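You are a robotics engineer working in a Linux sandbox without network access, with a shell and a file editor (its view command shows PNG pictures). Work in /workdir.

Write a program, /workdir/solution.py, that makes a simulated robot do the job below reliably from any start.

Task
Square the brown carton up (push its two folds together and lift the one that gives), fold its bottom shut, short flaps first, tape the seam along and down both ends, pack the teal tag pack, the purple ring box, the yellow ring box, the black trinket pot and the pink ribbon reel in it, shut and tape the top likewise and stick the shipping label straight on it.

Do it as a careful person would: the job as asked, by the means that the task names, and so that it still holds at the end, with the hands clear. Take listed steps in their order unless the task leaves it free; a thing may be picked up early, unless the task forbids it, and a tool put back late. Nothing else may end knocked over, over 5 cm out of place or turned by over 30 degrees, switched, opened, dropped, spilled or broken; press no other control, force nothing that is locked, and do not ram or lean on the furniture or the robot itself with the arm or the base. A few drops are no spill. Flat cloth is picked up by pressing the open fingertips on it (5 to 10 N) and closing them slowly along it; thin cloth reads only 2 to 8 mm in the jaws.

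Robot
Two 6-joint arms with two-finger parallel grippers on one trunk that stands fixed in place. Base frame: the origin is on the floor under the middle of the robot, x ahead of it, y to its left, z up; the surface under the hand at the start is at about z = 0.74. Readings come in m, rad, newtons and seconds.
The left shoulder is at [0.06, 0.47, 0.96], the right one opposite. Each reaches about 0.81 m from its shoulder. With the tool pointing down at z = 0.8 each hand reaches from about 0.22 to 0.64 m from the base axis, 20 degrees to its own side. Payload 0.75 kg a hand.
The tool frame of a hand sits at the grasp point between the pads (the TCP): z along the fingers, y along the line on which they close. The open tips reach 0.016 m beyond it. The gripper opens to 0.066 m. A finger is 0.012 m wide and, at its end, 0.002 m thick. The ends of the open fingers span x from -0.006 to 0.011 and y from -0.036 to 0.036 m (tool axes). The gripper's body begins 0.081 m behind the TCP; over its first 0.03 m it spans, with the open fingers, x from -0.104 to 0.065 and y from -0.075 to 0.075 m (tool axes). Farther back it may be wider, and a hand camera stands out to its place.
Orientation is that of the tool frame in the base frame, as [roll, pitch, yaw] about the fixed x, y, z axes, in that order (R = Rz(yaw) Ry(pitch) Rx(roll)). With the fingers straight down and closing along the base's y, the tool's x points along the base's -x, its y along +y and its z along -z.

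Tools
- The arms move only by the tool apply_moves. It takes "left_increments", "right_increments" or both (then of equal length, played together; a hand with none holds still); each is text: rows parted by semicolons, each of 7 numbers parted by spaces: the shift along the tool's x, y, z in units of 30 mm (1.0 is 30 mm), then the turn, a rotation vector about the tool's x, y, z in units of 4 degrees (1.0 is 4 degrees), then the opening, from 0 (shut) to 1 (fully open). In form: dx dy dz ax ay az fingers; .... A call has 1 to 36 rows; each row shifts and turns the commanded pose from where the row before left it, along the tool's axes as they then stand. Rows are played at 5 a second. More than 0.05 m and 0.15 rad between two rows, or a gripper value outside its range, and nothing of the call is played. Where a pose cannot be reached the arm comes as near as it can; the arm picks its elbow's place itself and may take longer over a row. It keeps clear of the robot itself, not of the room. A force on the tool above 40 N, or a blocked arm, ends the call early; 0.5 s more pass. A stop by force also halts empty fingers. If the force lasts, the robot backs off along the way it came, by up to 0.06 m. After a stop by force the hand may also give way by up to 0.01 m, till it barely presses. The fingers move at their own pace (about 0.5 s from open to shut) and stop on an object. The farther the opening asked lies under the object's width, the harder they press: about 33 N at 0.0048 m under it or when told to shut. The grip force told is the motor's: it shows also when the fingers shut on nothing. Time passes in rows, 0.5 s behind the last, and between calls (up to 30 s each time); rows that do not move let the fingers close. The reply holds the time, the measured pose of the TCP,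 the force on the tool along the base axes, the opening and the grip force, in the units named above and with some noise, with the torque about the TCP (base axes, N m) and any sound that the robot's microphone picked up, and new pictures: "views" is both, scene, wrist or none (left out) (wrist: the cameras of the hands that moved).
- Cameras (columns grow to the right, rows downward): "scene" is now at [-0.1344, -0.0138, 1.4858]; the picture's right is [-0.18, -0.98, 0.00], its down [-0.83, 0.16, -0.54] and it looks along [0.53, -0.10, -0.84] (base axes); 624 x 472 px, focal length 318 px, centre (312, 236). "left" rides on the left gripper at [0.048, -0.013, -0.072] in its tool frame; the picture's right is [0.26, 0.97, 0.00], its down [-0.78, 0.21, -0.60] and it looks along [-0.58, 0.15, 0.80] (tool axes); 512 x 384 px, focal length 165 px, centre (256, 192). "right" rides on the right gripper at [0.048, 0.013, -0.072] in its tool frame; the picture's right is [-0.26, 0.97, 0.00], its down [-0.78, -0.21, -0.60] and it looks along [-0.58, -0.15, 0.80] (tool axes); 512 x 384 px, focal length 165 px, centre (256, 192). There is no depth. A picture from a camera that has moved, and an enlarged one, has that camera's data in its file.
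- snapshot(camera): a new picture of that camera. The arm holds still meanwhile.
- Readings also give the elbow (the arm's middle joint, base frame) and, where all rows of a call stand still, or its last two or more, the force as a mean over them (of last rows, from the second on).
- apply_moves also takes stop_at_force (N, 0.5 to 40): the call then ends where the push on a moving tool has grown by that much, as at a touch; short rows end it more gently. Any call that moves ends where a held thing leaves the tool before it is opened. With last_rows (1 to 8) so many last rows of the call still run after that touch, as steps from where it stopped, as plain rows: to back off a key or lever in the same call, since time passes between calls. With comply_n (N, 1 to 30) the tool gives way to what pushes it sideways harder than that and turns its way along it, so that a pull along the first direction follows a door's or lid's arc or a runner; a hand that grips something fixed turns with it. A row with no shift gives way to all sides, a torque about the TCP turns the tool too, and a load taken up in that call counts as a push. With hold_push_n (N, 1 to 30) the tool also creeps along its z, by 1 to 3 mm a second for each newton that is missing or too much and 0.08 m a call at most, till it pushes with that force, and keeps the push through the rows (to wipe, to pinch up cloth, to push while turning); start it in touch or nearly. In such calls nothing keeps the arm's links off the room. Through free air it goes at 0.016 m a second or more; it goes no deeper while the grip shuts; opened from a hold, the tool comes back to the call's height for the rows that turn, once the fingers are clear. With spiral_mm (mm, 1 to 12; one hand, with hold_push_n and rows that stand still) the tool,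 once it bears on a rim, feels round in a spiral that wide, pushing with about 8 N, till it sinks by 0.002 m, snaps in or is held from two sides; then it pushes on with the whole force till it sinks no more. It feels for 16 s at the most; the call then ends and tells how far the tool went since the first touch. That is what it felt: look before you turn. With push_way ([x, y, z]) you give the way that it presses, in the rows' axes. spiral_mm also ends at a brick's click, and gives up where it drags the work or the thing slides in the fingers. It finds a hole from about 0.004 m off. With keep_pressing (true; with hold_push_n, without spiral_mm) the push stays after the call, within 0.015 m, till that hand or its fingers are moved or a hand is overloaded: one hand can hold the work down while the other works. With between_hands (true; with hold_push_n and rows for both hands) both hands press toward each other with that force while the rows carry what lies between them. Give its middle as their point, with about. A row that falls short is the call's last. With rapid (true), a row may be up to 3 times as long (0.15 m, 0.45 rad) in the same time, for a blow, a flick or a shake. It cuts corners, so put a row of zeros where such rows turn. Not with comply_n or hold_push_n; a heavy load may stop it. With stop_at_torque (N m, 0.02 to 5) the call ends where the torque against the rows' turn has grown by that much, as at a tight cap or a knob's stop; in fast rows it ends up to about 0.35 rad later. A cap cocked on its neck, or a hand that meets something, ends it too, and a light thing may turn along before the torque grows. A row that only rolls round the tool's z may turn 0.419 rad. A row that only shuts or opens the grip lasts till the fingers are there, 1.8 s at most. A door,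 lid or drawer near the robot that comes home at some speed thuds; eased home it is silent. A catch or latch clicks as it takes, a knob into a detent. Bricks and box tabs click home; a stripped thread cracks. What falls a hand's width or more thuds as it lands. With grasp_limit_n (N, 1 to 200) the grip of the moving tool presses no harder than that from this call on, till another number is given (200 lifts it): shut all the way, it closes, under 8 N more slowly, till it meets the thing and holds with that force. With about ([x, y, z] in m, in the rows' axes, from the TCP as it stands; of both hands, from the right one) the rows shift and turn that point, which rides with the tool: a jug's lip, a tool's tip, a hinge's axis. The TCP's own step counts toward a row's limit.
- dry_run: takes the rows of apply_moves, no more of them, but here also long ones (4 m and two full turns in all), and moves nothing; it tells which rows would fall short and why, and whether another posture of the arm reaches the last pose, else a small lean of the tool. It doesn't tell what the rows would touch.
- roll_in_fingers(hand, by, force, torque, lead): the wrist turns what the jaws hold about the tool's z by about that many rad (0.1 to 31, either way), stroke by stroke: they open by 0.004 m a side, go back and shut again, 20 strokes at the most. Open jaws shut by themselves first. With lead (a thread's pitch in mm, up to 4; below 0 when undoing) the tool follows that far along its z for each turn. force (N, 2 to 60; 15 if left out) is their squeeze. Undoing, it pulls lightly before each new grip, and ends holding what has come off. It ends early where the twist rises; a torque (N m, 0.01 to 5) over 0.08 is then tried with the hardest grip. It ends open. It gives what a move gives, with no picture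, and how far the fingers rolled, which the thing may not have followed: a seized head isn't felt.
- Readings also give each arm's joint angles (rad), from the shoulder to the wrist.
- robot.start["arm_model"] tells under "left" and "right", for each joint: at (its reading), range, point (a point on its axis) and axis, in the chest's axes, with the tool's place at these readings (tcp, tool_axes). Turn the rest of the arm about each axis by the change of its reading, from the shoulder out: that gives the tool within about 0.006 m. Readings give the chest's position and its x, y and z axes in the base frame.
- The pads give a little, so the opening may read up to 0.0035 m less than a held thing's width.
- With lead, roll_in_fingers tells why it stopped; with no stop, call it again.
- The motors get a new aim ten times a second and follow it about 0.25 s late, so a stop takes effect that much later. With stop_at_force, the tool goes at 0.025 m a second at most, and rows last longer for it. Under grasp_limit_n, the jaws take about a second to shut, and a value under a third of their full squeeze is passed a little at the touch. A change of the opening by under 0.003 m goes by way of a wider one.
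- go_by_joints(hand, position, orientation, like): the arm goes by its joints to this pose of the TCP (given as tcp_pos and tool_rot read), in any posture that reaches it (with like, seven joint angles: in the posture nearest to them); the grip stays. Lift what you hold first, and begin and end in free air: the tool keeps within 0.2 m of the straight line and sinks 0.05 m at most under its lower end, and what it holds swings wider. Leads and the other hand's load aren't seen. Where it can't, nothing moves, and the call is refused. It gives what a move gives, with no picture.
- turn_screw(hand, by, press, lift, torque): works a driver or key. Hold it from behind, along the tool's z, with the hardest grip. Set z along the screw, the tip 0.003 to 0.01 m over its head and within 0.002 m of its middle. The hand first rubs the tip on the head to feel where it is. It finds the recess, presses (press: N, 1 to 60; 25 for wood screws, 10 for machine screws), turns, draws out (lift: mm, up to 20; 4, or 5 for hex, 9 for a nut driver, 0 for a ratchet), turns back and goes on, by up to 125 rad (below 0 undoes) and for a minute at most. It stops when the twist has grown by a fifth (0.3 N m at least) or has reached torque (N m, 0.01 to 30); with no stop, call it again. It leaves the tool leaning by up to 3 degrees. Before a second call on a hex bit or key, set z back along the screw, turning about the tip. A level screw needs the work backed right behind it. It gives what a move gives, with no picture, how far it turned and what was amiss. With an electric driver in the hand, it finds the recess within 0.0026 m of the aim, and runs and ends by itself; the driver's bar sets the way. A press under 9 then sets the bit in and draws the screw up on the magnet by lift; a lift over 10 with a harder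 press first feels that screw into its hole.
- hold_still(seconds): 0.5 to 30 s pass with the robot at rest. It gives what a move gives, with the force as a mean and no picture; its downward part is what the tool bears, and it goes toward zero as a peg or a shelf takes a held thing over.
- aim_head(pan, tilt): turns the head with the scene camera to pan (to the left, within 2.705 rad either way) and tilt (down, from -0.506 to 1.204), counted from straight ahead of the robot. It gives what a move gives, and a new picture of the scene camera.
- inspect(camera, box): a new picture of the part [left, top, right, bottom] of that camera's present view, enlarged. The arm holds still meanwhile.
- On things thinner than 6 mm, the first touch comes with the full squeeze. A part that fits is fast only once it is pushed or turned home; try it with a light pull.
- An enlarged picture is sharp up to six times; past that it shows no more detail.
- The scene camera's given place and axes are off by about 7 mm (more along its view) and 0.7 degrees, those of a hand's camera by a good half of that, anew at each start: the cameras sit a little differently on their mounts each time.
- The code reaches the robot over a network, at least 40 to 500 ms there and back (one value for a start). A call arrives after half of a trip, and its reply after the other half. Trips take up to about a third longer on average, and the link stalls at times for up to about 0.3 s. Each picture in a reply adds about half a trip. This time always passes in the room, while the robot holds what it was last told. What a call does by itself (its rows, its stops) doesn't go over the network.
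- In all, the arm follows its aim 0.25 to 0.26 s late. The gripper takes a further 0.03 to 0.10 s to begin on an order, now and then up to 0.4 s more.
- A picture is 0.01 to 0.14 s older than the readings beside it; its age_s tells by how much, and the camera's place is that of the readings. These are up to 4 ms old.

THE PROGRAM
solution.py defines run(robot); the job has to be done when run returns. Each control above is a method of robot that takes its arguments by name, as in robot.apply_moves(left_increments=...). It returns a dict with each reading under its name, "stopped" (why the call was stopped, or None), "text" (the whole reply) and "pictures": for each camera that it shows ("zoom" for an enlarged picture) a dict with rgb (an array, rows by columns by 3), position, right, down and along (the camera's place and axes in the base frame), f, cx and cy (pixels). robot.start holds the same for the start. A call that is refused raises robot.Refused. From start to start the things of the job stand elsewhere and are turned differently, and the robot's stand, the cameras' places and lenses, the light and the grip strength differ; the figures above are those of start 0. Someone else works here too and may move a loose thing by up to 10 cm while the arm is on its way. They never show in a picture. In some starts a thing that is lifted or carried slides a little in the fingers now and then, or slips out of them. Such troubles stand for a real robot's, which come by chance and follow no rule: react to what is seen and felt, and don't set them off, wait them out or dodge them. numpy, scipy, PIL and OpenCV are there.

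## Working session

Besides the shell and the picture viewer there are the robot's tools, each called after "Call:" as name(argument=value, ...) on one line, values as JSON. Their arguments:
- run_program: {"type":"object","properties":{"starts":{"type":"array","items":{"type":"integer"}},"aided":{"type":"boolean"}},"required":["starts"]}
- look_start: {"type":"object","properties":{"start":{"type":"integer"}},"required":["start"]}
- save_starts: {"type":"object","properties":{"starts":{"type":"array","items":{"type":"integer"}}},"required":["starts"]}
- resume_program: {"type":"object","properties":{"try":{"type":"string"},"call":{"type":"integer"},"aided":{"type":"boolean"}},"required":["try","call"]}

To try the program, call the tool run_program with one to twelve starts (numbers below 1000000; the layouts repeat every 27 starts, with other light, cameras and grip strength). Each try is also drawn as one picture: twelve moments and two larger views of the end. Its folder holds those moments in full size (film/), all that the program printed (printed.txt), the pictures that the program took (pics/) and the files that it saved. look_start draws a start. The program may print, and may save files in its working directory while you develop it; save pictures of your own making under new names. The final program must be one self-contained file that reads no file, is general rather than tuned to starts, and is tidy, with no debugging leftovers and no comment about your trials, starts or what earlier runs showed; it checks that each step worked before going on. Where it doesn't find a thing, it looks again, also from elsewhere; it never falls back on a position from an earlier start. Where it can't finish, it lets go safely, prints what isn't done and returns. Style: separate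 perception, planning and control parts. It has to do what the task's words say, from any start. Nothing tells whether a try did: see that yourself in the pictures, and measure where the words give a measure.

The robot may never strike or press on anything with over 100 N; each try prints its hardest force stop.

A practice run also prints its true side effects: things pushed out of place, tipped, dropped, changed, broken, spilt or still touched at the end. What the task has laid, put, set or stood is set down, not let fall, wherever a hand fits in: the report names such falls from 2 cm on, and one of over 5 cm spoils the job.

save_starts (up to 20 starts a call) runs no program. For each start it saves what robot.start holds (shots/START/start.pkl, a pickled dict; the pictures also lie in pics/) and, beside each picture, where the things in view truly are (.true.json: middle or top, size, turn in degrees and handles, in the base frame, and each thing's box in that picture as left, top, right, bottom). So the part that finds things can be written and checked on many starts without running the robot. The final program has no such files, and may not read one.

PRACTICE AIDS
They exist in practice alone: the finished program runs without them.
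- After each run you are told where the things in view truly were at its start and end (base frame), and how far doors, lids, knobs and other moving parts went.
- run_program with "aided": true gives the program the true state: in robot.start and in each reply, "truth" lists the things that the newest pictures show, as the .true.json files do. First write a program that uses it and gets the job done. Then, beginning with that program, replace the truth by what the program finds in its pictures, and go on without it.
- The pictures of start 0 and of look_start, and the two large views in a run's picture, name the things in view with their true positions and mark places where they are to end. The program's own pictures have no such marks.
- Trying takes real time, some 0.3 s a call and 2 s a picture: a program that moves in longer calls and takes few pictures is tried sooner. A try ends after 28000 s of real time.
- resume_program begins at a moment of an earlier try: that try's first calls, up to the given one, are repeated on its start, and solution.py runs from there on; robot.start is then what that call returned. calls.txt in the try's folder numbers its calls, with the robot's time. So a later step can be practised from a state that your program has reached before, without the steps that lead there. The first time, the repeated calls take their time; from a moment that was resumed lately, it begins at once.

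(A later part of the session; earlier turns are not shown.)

```bash
cd /workdir; for d in runs/069*; do echo == $d; cat $d/log.txt | head -80; done
```

```text
== runs/069_start0
== step 0 call 0 t 0 
calibration 1880 [155 142  89 145 212 171 150 151  71 143  92 166 108  39  46] 0.0007 0.8
== step 1 call 29 t 27 
  teal [0.492 0.111 0.748] 0 q0.66 c0.27 err [ 2. -1.]
  purple [0.32  0.161 0.748] -90 q0.62 c0.42 err [ 1. -1.]
  yellow [0.32  0.061 0.748] -90 q0.66 c0.22 err [ 1. -1.]
  black [0.408 0.161 0.748] -0 q0.52 c0.59 err [ 2. -1.]
  pink [ 0.604 -0.054  0.748] -0 q0.14 c0.38 err [ 198. -116.]
  pink [0.408 0.061 0.748] -0 q0.60 c0.35 err [ 2. -1.]
  pink [0.641 0.114 0.748] -0 q0.27 c0.32 err [235.  52.]
  shipping [ 0.611 -0.061  0.74 ] 6 q0.27 c0.45 err [ -16. -172.]
  shipping [0.631 0.11  0.74 ] 6 q0.64 c0.38 err [ 4. -1.]
  shipping [ 0.61  -0.065  0.74 ] -0 q0.45 c0.35 err [ -17. -176.]
  tape [ 0.539 -0.537  0.74 ] -0 q0.57 c0.42 err [ 4. -1.]
  tape [ 0.418 -0.532  0.74 ] -0 q0.13 c0.13 err [-117.    4.]
== step 2 call 37 t 27 
  SEE lying 0.387 -0.153 -96 sh3 fl [0 0 0 0] q0.61 | err [ 1. -1. -0.] bw=178
  [dragged] l e[-5. -5.  2.] F[-5.  4. 14.] w0.1 | r e[-4. -2.  2.] F[-14.  -7.  25.] w0.2 lw=2 bw=178
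  touch {'left': (1.6), 'right': (2.3)} {'left': 36, 'right': 15}
calibration 1880 [155 142  89 145 212 171 150 151  71 143  92 166 108  39  46] 0.0007 0.8
== step 2 call 45 t 56 
  SEE lying 0.441 -0.134 -90 sh4 fl [0 0 0 0] q0.57 | err [ 1.  1. -0.] lw=2 bw=178
  [before 0] r e[ 0. -0.  0.] F[-2. -3.  1.] w65.8 lw=2 bw=178
  [under] r e[-4.  3. -0.] F[-6. -4.  4.] w65.8 lw=2 bw=178
== step 2 call 59 t 89 
  SEE lying 0.442 -0.135 -89 sh4 fl [  0   0   0 -20] q0.58 | err [ 1. -0. -0.] lw=2 lbf=-22 bw=178
  [before 0] r e[ 1. -2. -0.] F[ 3. -4.  3.] w65.7 lbf=-21 bw=178 lw=2
  [under] r e[ 0. -7. -0.] F[ 2. -7.  0.] w65.8 lbf=-21 bw=178 lw=2
  [before -0.0015] r e[-0.  1.  1.] F[-4. -2. 12.] w65.3 lbf=-21 bw=178 lw=2
  [under] r e[  0. -12.   1.] F[ -6. -10.  18.] w65.7 lbf=-21 bw=178 lw=2
  [before 0.0015] r e[1. 0. 0.] F[ 2. -1. -2.] w65.8 lbf=-21 bw=178 lw=2
  [under] r e[-1. -8. -2.] F[ 1. -4.  0.] w65.8 lbf=-21 bw=178 lw=2
Trying again, as the finger does not get under the edge.
== step 2 call 79 t 130 
  SEE lying 0.451 -0.131 -92 sh4 fl [  0   0   0 -19] q0.62 | err [ 1. -1. -0.] bw=178
  [before 0] r e[ 1. -1.  0.] F[ 4. -3.  2.] w65.7 lbf=-21 bw=178 lw=2
  [under] r e[ 0. -8. -0.] F[-2. -6.  6.] w65.8 lbf=-21 bw=178 lw=2
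< truncated lines 109-160 >
... [5. 3.]
  shipping [0.662 0.115 0.74 ] 23 q0.65 c0.33 err [5. 5.]
  shipping [ 0.818 -0.055  0.74 ] 38 q0.20 c0.21 err [ 161. -165.]
  shipping [0.79  0.053 0.74 ] -4 q0.37 c0.21 err [133. -57.]
  tape [ 0.582 -0.428  0.74 ] -2 q0.53 c0.39 err [12.  2.]
== step 2 call 37 t 28 
  SEE lying 0.446 -0.108 -62 sh3 fl [ 0  0  0 -1] q0.59 | err [ 5.  3. -0.] 
  [dragged] l e[-15. -13.   1.] F[-0. -6.  7.] w0.0 | r e[ 7. -7.  1.] F[7. 1. 4.] w0.0 lw=2 bw=178
  touch {'left': (1.4), 'right': (0.6)} {'left': 28, 'right': 15}
calibration 914 [123  77 109  54  76  80 128  43  18  66  11  65  35  26   3] 0.0007 1.3
== step 2 call 47 t 62 
  SEE lying 0.452 -0.089 -79 sh3 fl [0 0 0 0] q0.57 | err [ 5.  4. -0.] lw=2 bw=178
  [dragged] l e[-6. -7.  0.] F[ 1. -4. 12.] w0.0 | r e[ 6. -7.  1.] F[7. 1. 3.] w0.0 lw=2 bw=178
  touch {'left': (0.0), 'right': (0.5)} {'left': 28, 'right': 15}
calibration 914 [123  77 109  54  76  80 128  43  18  66  11  65  35  26   3] 0.0007 1.3
== step 2 call 55 t 74 
  SEE lying 0.448 -0.089 -81 sh3 fl [0 0 0 0] q0.59 | err [ 5.  4. -0.] lw=2 bw=178
  [dragged] l e[-7. -7.  1.] F[-3. -1. 11.] w0.0 | r e[ 5. -6. -0.] F[6. 1. 4.] w0.0 lw=2 bw=178
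  touch {'left': (0.9), 'right': (-0.0)} {'left': 28, 'right': 15}
calibration 914 [123  77 109  54  76  80 128  43  18  66  11  65  35  26   3] 0.0007 1.3
== step 2 call 63 t 86 
  SEE lying 0.447 -0.089 -83 sh3 fl [0 0 0 0] q0.58 | err [ 5.  3. -0.] lw=2 bw=178
  [before 0] r e[-0.  1. -0.] F[-2. -3.  2.] w65.5 lw=2 bw=178
  [under] r e[-4.  0. -2.] F[-5. -6.  4.] w65.7 lw=2 bw=178
  [before 0.0015] r e[-0.  0. -0.] F[-2. -1.  1.] w65.7 lw=2 bw=178
  [under] r e[-5.  2. -3.] F[-4. -4.  1.] w65.9 lw=2 bw=178
  [before -0.0015] r e[-0.  0. -0.] F[-1. -1.  1.] w65.5 lw=2 bw=178
  [under] r e[-9.  3. -2.] F[-10.  -8.   8.] w66.0 lw=2 bw=178
  [before 0.003] r e[-0.  0. -0.] F[-1. -4.  1.] w65.9 lw=2 bw=178
  [under] r e[-5.  3. -2.] F[-3. -3.  2.] w65.9 lw=2 bw=178
Trying again, as the finger does not get under the edge.
== step 2 call 84 t 125 
  SEE lying 0.449 -0.089 -83 sh3 fl [0 0 0 0] q0.62 | err [ 5.  3. -0.] 
  [before 0] r e[-1.  0. -0.] F[-1. -3.  3.] w65.6 lw=2 bw=178
  [under] r e[-4.  0. -2.] F[-3. -4.  1.] w66.0 lw=2 bw=178
== step 2 call 97 t 151 
  SEE lying 0.451 -0.087 -83 sh3 fl [  0   0   0 -19] q0.59 | err [ 5.  5. -0.] lw=2 lbf=-21 bw=178
  [before 0] r e[-0. -1. -1.] F[ 1. -1.  1.] w65.7 lbf=-19 bw=178 lw=2
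  [under] r e[ 2. -9. -2.] F[ 3. -5. -1.] w66.1 lbf=-19 bw=178 lw=2
  [before -0.0015] r e[-0. -0. -0.] F[ 1. -0.  0.] w65.5 lbf=-19 bw=178 lw=2
  [under] r e[ 2. -9. -1.] F[ 2. -4. -1.] w65.9 lbf=-19 bw=178 lw=2
  [before 0.0015] r e[1. 0. 1.] F[-1. -1. -1.] w65.4 lbf=-19 bw=178 lw=2
  [under] r e[  2. -10.  -2.] F[ 2. -4.  1.] w66.2 lbf=-19 bw=178 lw=2
Trying again, as the finger does not get under the edge.
== step 2 call 116 t 187 
  SEE lying 0.461 -0.082 -86 sh3 fl [  0   0   0 -18] q0.58 | err [ 5.  4. -0.] 
  [before 0] r e[ 0. -0. -0.] F[ 0. -1.  1.] w65.5 lbf=-19 bw=178 lw=2
  [under] r e[  3. -10.  -0.] F[-0. -6.  2.] w65.8 lbf=-19 bw=178 lw=2
  [before -0.0015] r e[1. 0. 0.] F[-2. -1.  1.] w65.8 lbf=-19 bw=178 lw=2
  [under] r e[ 4. -9. -0.] F[-3. -4.  2.] w66.0 lbf=-19 bw=178 lw=2
  [before 0.0015] r e[1. 0. 1.] F[-2. -1.  1.] w65.6 lbf=-19 bw=178 lw=2
  [under] r e[  5. -10.  -1.] F[ 0. -5.  1.] w66.2 lbf=-19 bw=178 lw=2
Trying again, as the finger does not get under the edge.
== step 2 call 135 t 224 
  SEE lying 0.472 -0.078 -89 sh3 fl [  0   0   0 -18] q0.58 | err [ 5.  4. -0.] 
  [dragged] l e[8. 3. 0.] F[ 6. -6.  6.] w0.0 | r e[1. 2. 0.] F[4. 4. 4.] w0.1 lw=2 bw=178 lbf=-19
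  touch {'left': (0.3), 'right': (0.2)} {'left': 28, 'right': 15}
calibration 914 [123  77 109  54  76  80 128  43  18  66  11  65  35  26   3] 0.0007 1.3
== step 2 call 143 t 239 
  SEE lying 0.449 -0.081 -91 sh3 fl [  0   0   0 -18] q0.57 | err [ 5.  3. -0.] lw=2 bw=178 lbf=-19
  [before 0] r e[ 0. -0. -0.] F[-3. -1.  1.] w65.7 lbf=-19 bw=178 lw=2
  [under] r e[ 3. -8. -2.] F[-3. -5.  1.] w65.7 lbf=-19 bw=178 lw=2
  [before -0.0015] r e[-0. -1. -0.] F[-3. -0.  1.] w65.8 lbf=-19 bw=178 lw=2
  [under] r e[ 5. -8. -1.] F[-5. -5.  2.] w65.9 lbf=-19 bw=178 lw=2
  [before 0.0015] r e[ 1. -0.  0.] F[-2. -1.  1.] w65.9 lbf=-19 bw=178 lw=2
  [under] r e[ 4. -9. -2.] F[-4. -8.  1.] w65.9 lbf=-19 bw=178 lw=2
Trying again, as the finger does not get under the edge.
== step 2 call 162 t 274 
  SEE lying 0.460 -0.077 -94 sh3 fl [  0   0   0 -17] q0.62 | err [ 5.  3. -0.] 
  [before 0] r e[ 1.  0. -0.] F[-1. -2.  0.] w65.9 lbf=-19 bw=178 lw=2
  [under] r e[ 2. -8. -1.] F[-3. -6.  0.] w65.9 lbf=-19 bw=178 lw=2
  [before -0.0015] r e[ 1. -1.  0.] F[-2. -1.  2.] w65.9 lbf=-19 bw=178 lw=2
  [under] r e[ 2. -8. -0.] F[-6. -6.  5.] w65.9 lbf=-19 bw=178 lw=2
== runs/069_start10
== step 0 call 0 t 0 
calibration 1272 [ 79 121  45 121  55 158  92 118   9 150  17 178  78  19  32] 0.0006 1.8
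== step 1 call 29 t 36 
  teal [0.328 0.081 0.748] 86 q0.68 c0.32 err [ 2. -1.]
  purple [0.392 0.247 0.748] -5 q0.59 c0.47 err [ 4. -2.]
  yellow [0.291 0.255 0.748] 86 q0.60 c0.29 err [ 3. -1.]
  black [0.384 0.16  0.748] -0 q0.50 c0.57 err [ 3. -2.]
  pink [0.285 0.168 0.748] -0 q0.59 c0.31 err [ 3. -1.]
  pink [0.584 0.092 0.748] -0 q0.21 c0.18 err [302. -77.]
  pink [ 0.633 -0.064  0.748] -0 q0.16 c0.18 err [ 351. -233.]
  shipping [0.574 0.072 0.74 ] -27 q0.69 c0.31 err [ 4. -3.]
  tape [ 0.461 -0.588  0.74 ] -1 q0.56 c0.39 err [-1. -2.]
  tape [ 0.353 -0.586  0.74 ] -3 q0.13 c0.12 err [-108.    1.]
== step 2 call 37 t 36 
  SEE lying 0.369 -0.152 -65 sh4 fl [0 0 0 0] q0.61 | err [-1. -2. -0.] bw=178
  [dragged] l e[-24. -19.   2.] F[-10.   4.  16.] w0.0 | r e[  9. -14.   0.] F[-1. -7. 13.] w0.0 lw=2 bw=178
  touch {'left': (1.9), 'right': (0.3)} {'left': 28, 'right': 15}
calibration 1272 [ 79 121  45 121  55 158  92 118   9 150  17 178  78  19  32] 0.0006 1.6
== step 2 call 47 t 76 
  SEE lying 0.443 -0.115 -87 sh4 fl [0 0 0 0] q0.57 | err [ 1. -1. -0.] lw=2 bw=178
  [before 0] r e[-0.  0.  0.] F[-2. -3.  1.] w66.0 lw=2 bw=178
  [under] r e[-5.  2. -1.] F[-5. -4.  4.] w66.0 lw=2 bw=178
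  [before 0.0015] r e[ 0. -0. -0.] F[-1. -3.  1.] w66.0 lw=2 bw=178
  [under] r e[-5.  2. -2.] F[-4. -3.  2.] w66.0 lw=2 bw=178
  [before -0.0015] r e[0. 1. 0.] F[-2. -2.  2.] w66.0 lw=2 bw=178
  [under] r e[-5.  4. -0.] F[-5. -4.  4.] w66.0 lw=2 bw=178
  [before 0.003] r e[0. 1. 1.] F[-2. -2.  1.] w66.0 lw=2 bw=178
  [under] r e[-5.  2. -2.] F[-5. -3.  2.] w66.0 lw=2 bw=178
Trying again, as the finger does not get under the edge.
== step 2 call 69 t 131 
  SEE lying 0.444 -0.116 -86 sh3 fl [0 0 0 0] q0.60 | err [ 0. -2. -0.] bw=178
  [before 0] r e[-0.  0. -0.] F[-2. -2.  2.] w66.0 lw=2 bw=178
  [under] r e[-4.  1. -1.] F[-5. -4.  4.] w66.0 lw=2 bw=178
== step 2 call 83 t 166 
  SEE lying 0.448 -0.114 -85 sh4 fl [  0   0   0 -19] q0.58 | err [ 1. -0. -0.] lw=2 lbf=-21 bw=178
  [before 0] r e[-0. -0. -0.] F[ 1. -2.  3.] w65.9 lbf=-20 bw=178 lw=2
  [under] r e[ 1. -9. -1.] F[ 1. -4. -1.] w66.0 lbf=-20 bw=178 lw=2
  [before -0.0015] r e[ 0. -1.  0.] F[ 2. -4.  6.] w65.9 lbf=-20 bw=178 lw=2
  [under] r e[ 1. -9.  0.] F[ 1. -5.  4.] w65.6 lbf=-20 bw=178 lw=2
  [before 0.0015] r e[-1.  1. -0.] F[ 2. -0. -2.] w65.6 lbf=-20 bw=178 lw=2
  [under] r e[  1. -10.  -1.] F[ 1. -4. -2.] w65.6 lbf=-20 bw=178 lw=2
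Trying again, as the finger does not get under the edge.
  MISS left 0.044 [0.2253 0.5122 1.0353] [0.223  0.5299 0.995 ]
== step 2 call 103 t 213 
  SEE lying 0.462 -0.109 -90 sh3 fl [  0   0   0 -18] q0.57 | err [ 1. -1. -0.] bw=178
  [before 0] r e[ 0. -1. -0.] F[ 0. -0. -2.] w65.6 lbf=-19 bw=178 lw=2
  [under] r e[ 4. -9. -1.] F[-0. -6. -2.] w65.6 lbf=-19 bw=178 lw=2
  [before -0.0015] r e[ 0. -2.  0.] F[-0. -4.  9.] w65.6 lbf=-19 bw=178 lw=2
  [under] r e[ 3. -9. -0.] F[-4. -7.  6.] w66.0 lbf=-19 bw=178 lw=2
  [before 0.0015] r e[1. 1. 1.] F[-1. -0. -0.] w66.0 lbf=-19 bw=178 lw=2
  [under] r e[ 4. -9. -2.] F[-1. -5.  2.] w66.0 lbf=-19 bw=178 lw=2
Trying again, as the finger does not get under the edge.
== step 2 call 123 t 256 
  SEE lying 0.468 -0.108 -93 sh3 fl [  0   0   0 -18] q0.63 | err [ 1. -2. -0.] bw=178
  [dragged] l e[10.  5.  0.] F[ 7. -6.  7.] w0.0 | r e[2. 3. 1.] F[6. 4. 4.] w0.0 lw=2 bw=178 lbf=-20
  touch {'left': (0.4), 'right': (1.5)} {'left': 28, 'right': 15}
calibration 1272 [ 79 121  45 121  55 158  92 118   9 150  17 178  78  19  32] 0.0007 1.6
== step 2 call 131 t 274 
  SEE lying 0.449 -0.106 -92 sh4 fl [  0   0   0 -17] q0.58 | err [ 1. -1. -0.] lw=2 bw=178 lbf=-20
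  [before 0] r e[1. 0. 0.] F[-4. -0.  1.] w65.6 lbf=-19 bw=178 lw=2
  [under] r e[ 4. -9. -1.] F[-2. -6.  2.] w65.6 lbf=-19 bw=178 lw=2
  [before -0.0015] r e[-1. -0. -0.] F[-1. -1.  4.] w65.6 lbf=-19 bw=178 lw=2
  [under] r e[ 4. -9.  0.] F[-3. -4.  2.] w66.0 lbf=-19 bw=178 lw=2
  [before 0.0015] r e[ 1. -0.  0.] F[-2. -0.  1.] w66.0 lbf=-19 bw=178 lw=2
  [under] r e[  4. -10.  -1.] F[-2. -6.  2.] w66.0 lbf=-19 bw=178 lw=2
Trying again, as the finger does not get under the edge.
  MISS left 0.044 [0.2253 0.5122 1.0353] [0.2234 0.5302 0.9955]
== step 2 call 150 t 314 
  SEE lying 0.464 -0.102 -97 sh3 fl [  0   0   0 -18] q0.66 | err [ 1. -3. -0.] bw=178
  [dragged] l e[15.  7.  1.] F[ 7. -6.  7.] w0.0 | r e[-1.  5.  1.] F[4. 5. 3.] w0.2 lw=2 bw=178 lbf=-19
  touch {'left': (0.6), 'right': (0.8)} {'left': 28, 'right': 15}
calibration 1272 [ 79 121  45 121  55 158  92 118   9 150  17 178  78  19  32] 0.0007 1.6
== step 2 call 158 t 332 
  SEE lying 0.452 -0.107 -94 sh4 fl [  0   0   0 -17] q0.60 | err [ 1. -1. -0.] lw=2 bw=178 lbf=-19
  [before 0] r e[1. 0. 0.] F[-3. -1.  2.] w66.0 lbf=-19 bw=178 lw=2
  [under] r e[ 4. -9. -0.] F[-3. -6.  2.] w66.0 lbf=-19 bw=178 lw=2
  [before -0.0015] r e[-1. -0. -0.] F[-7. -1.  5.] w65.7 lbf=-19 bw=178 lw=2
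  [under] r e[  3. -13.  -0.] F[-8. -9. 11.] w66.2 lbf=-19 bw=178 lw=2
  [before 0.0015] r e[1. 0. 0.] F[-1. -0. -2.] w66.2 lbf=-19 bw=178 lw=2
  [under] r e[  4. -10.  -1.] F[-3. -6.  1.] w66.2 lbf=-19 bw=178 lw=2
== runs/069_start7
== step 0 call 0 t 0 
calibration 2175 [209 191 188 174 204 180 209 181  64 123  70 144 135  40  63] 0.0008 0.8
== step 1 call 29 t 32 
  teal [0.539 0.21  0.748] -1 q0.63 c0.30 err [-1. -2.]
  purple [0.37  0.261 0.748] -1 q0.56 c0.36 err [ 1. -1.]
  yellow [0.369 0.161 0.748] -1 q0.59 c0.22 err [-0. -1.]
  black [0.456 0.26  0.748] -0 q0.55 c0.56 err [ 0. -2.]
  pink [0.628 0.037 0.748] 0 q0.17 c0.45 err [ 172. -125.]
  pink [0.456 0.161 0.748] -0 q0.61 c0.42 err [-0. -1.]
  pink [ 0.627 -0.074  0.748] -0 q0.12 c0.15 err [ 171. -236.]
  shipping [0.66  0.191 0.74 ] 0 q0.69 c0.57 err [-0. -3.]
  shipping [0.639 0.044 0.74 ] -4 q0.28 c0.27 err [ -21. -150.]
  shipping [0.639 0.041 0.74 ] 3 q0.32 c0.26 err [ -21. -153.]
  tape [ 0.567 -0.408  0.74 ] -2 q0.55 c0.39 err [-4.  1.]
== step 2 call 37 t 32 
  SEE lying 0.416 -0.053 -86 sh3 fl [0 0 0 0] q0.59 | err [-3. -1. -0.] 
  [dragged] l e[-6. -2.  1.] F[-10.   9.  17.] w0.0 | r e[-2. -2. -0.] F[-8. -4. 16.] w0.0 lw=2 bw=178
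  touch {'left': (0.8), 'right': (-0.4)} {'left': 28, 'right': 15}
calibration 2175 [209 191 188 174 204 180 209 181  64 123  70 144 135  40  63] 0.0008 0.8
== step 2 call 47 t 70 
  SEE lying 0.443 -0.064 -89 sh2 fl [0 0 0 0] q0.58 | err [-3. -1. -0.] lw=2 bw=178
  [before 0] r e[ 0. -0.  0.] F[-2. -4.  1.] w66.2 lw=2 bw=178
  [under] r e[-5.  2. -1.] F[-5. -5.  2.] w66.2 lw=2 bw=178
  [before 0.0015] r e[ 0. -0.  0.] F[-2. -2. -1.] w66.2 lw=2 bw=178
  [under] r e[-5.  2. -1.] F[-4. -5.  2.] w66.2 lw=2 bw=178
  [before -0.0015] r e[0. 1. 0.] F[-2. -4.  2.] w66.2 lw=2 bw=178
  [under] r e[-10.   4.  -0.] F[-9. -8.  7.] w66.2 lw=2 bw=178
  [before 0.003] r e[0. 0. 0.] F[-1. -2.  1.] w66.2 lw=2 bw=178
  [under] r e[-6.  3. -1.] F[-4. -4.  2.] w66.2 lw=2 bw=178
Trying again, as the finger does not get under the edge.
== step 2 call 68 t 113 
  SEE lying 0.448 -0.064 -89 sh2 fl [ 0  0  0 -1] q0.61 | err [-2. -1. -0.] 
  [before 0] r e[-0. -0. -0.] F[-1. -3.  2.] w66.2 lw=2 bw=178
  [under] r e[-4.  1. -1.] F[-4. -4.  2.] w66.2 lw=2 bw=178
  [before 0.0015] r e[-0.  0.  0.] F[-1. -3. -0.] w66.2 lw=2 bw=178
  [under] r e[-6.  3. -1.] F[-5. -4.  1.] w66.2 lw=2 bw=178
  [before -0.0015] r e[0. 1. 1.] F[-2. -3.  1.] w66.2 lw=2 bw=178
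  [under] r e[-5.  4.  1.] F[-5. -6.  6.] w66.2 lw=2 bw=178
  [before 0.003] r e[ 0.  0. -0.] F[-0. -1. -2.] w66.2 lw=2 bw=178
  [under] r e[-6.  3. -2.] F[-5. -3.  1.] w66.2 lw=2 bw=178
Trying again, as the finger does not get under the edge.
== step 2 call 89 t 157 
  SEE lying 0.448 -0.065 -87 sh2 fl [0 0 0 0] q0.59 | err [-3. -0. -0.] 
  [before 0] r e[ 1. -0. -0.] F[-2. -3.  2.] w66.2 lw=2 bw=178
  [under] r e[-5.  1. -1.] F[-4. -3.  2.] w66.2 lw=2 bw=178
  [before 0.0015] r e[ 0. -0.  0.] F[-1. -2.  2.] w66.2 lw=2 bw=178
  [under] r e[-5.  2. -2.] F[-4. -4.  2.] w66.2 lw=2 bw=178
  [before -0.0015] r e[1. 0. 1.] F[-2. -4.  2.] w66.2 lw=2 bw=178
  [under] r e[-4.  3.  1.] F[-4. -6.  4.] w66.2 lw=2 bw=178
  [before 0.003] r e[0. 0. 1.] F[-2. -4.  2.] w66.2 lw=2 bw=178
  [under] r e[-6.  3. -3.] F[-5. -4.  0.] w66.2 lw=2 bw=178
Trying again, as the finger does not get under the edge.
== step 2 call 110 t 200 
  SEE lying 0.448 -0.067 -87 sh2 fl [ 0  0  0 -1] q0.59 | err [-2. -1. -0.] 
  [before 0] r e[ 0. -0.  0.] F[-2. -3.  2.] w66.2 lw=2 bw=178
  [under] r e[-4.  2. -1.] F[-4. -6.  4.] w66.2 lw=2 lbf=-2 bw=178
  [before 0.0015] r e[-0.  0. -0.] F[-2. -4.  2.] w66.2 lw=2 bw=178
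  [under] r e[-5.  3. -2.] F[-4. -4.  2.] w66.2 lw=2 bw=178
  [before -0.0015] r e[ 0.  0. -0.] F[-2. -1. -2.] w66.2 lw=2 bw=178
  [under] r e[-5.  3.  0.] F[-6. -6.  4.] w66.2 lw=2 bw=178
  [before 0.003] r e[0. 1. 0.] F[-1. -3.  2.] w66.2 lw=2 bw=178
  [under] r e[-6.  2. -2.] F[-4. -3.  1.] w66.2 lw=2 bw=178
Trying again, as the finger does not get under the edge.
== step 2 call 131 t 243 
  SEE lying 0.450 -0.067 -86 sh2 fl [ 0  0  0 -1] q0.60 | err [-2. -0. -0.] 
  [before 0] r e[ 1. -0.  0.] F[-1. -3.  1.] w66.2 lw=2 bw=178
  [under] r e[-4.  1. -1.] F[-4. -5.  4.] w66.2 lw=2 lbf=-2 bw=178
== step 2 call 144 t 272 
  SEE lying 0.450 -0.066 -86 sh3 fl [  0   0   0 -19] q0.58 | err [-2.  1. -0.] lw=2 lbf=-21 bw=178
  [before 0] r e[-0.  1. -0.] F[1. 1. 0.] w66.2 lbf=-19 bw=178 lw=2
  [under] r e[  2. -10.  -0.] F[-4. -5.  1.] w66.2 lbf=-19 bw=178 lw=2
  [before -0.0015] r e[-0.  0.  0.] F[-4. -1.  1.] w66.2 lbf=-19 bw=178 lw=2
  [under] r e[ 4. -9. -1.] F[-3. -5.  3.] w66.2 lbf=-19 bw=178 lw=2
  [before 0.0015] r e[1. 0. 0.] F[-2.  0.  0.] w66.2 lbf=-19 bw=178 lw=2
  [under] r e[  5. -10.  -1.] F[-3. -4.  1.] w66.2 lbf=-19 bw=178 lw=2
Trying again, as the finger does not get under the edge.
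== step 2 call 163 t 310 
  SEE lying 0.459 -0.061 -89 sh2 fl [  0   0   0 -18] q0.56 | err [-2. -1. -0.] 
  [before 0] r e[1. 0. 0.] F[-3. -1.  2.] w66.2 lbf=-18 bw=178 lw=2
  [under] r e[  5. -10.  -1.] F[-2. -5.  1.] w66.2 lbf=-18 bw=178 lw=2
```

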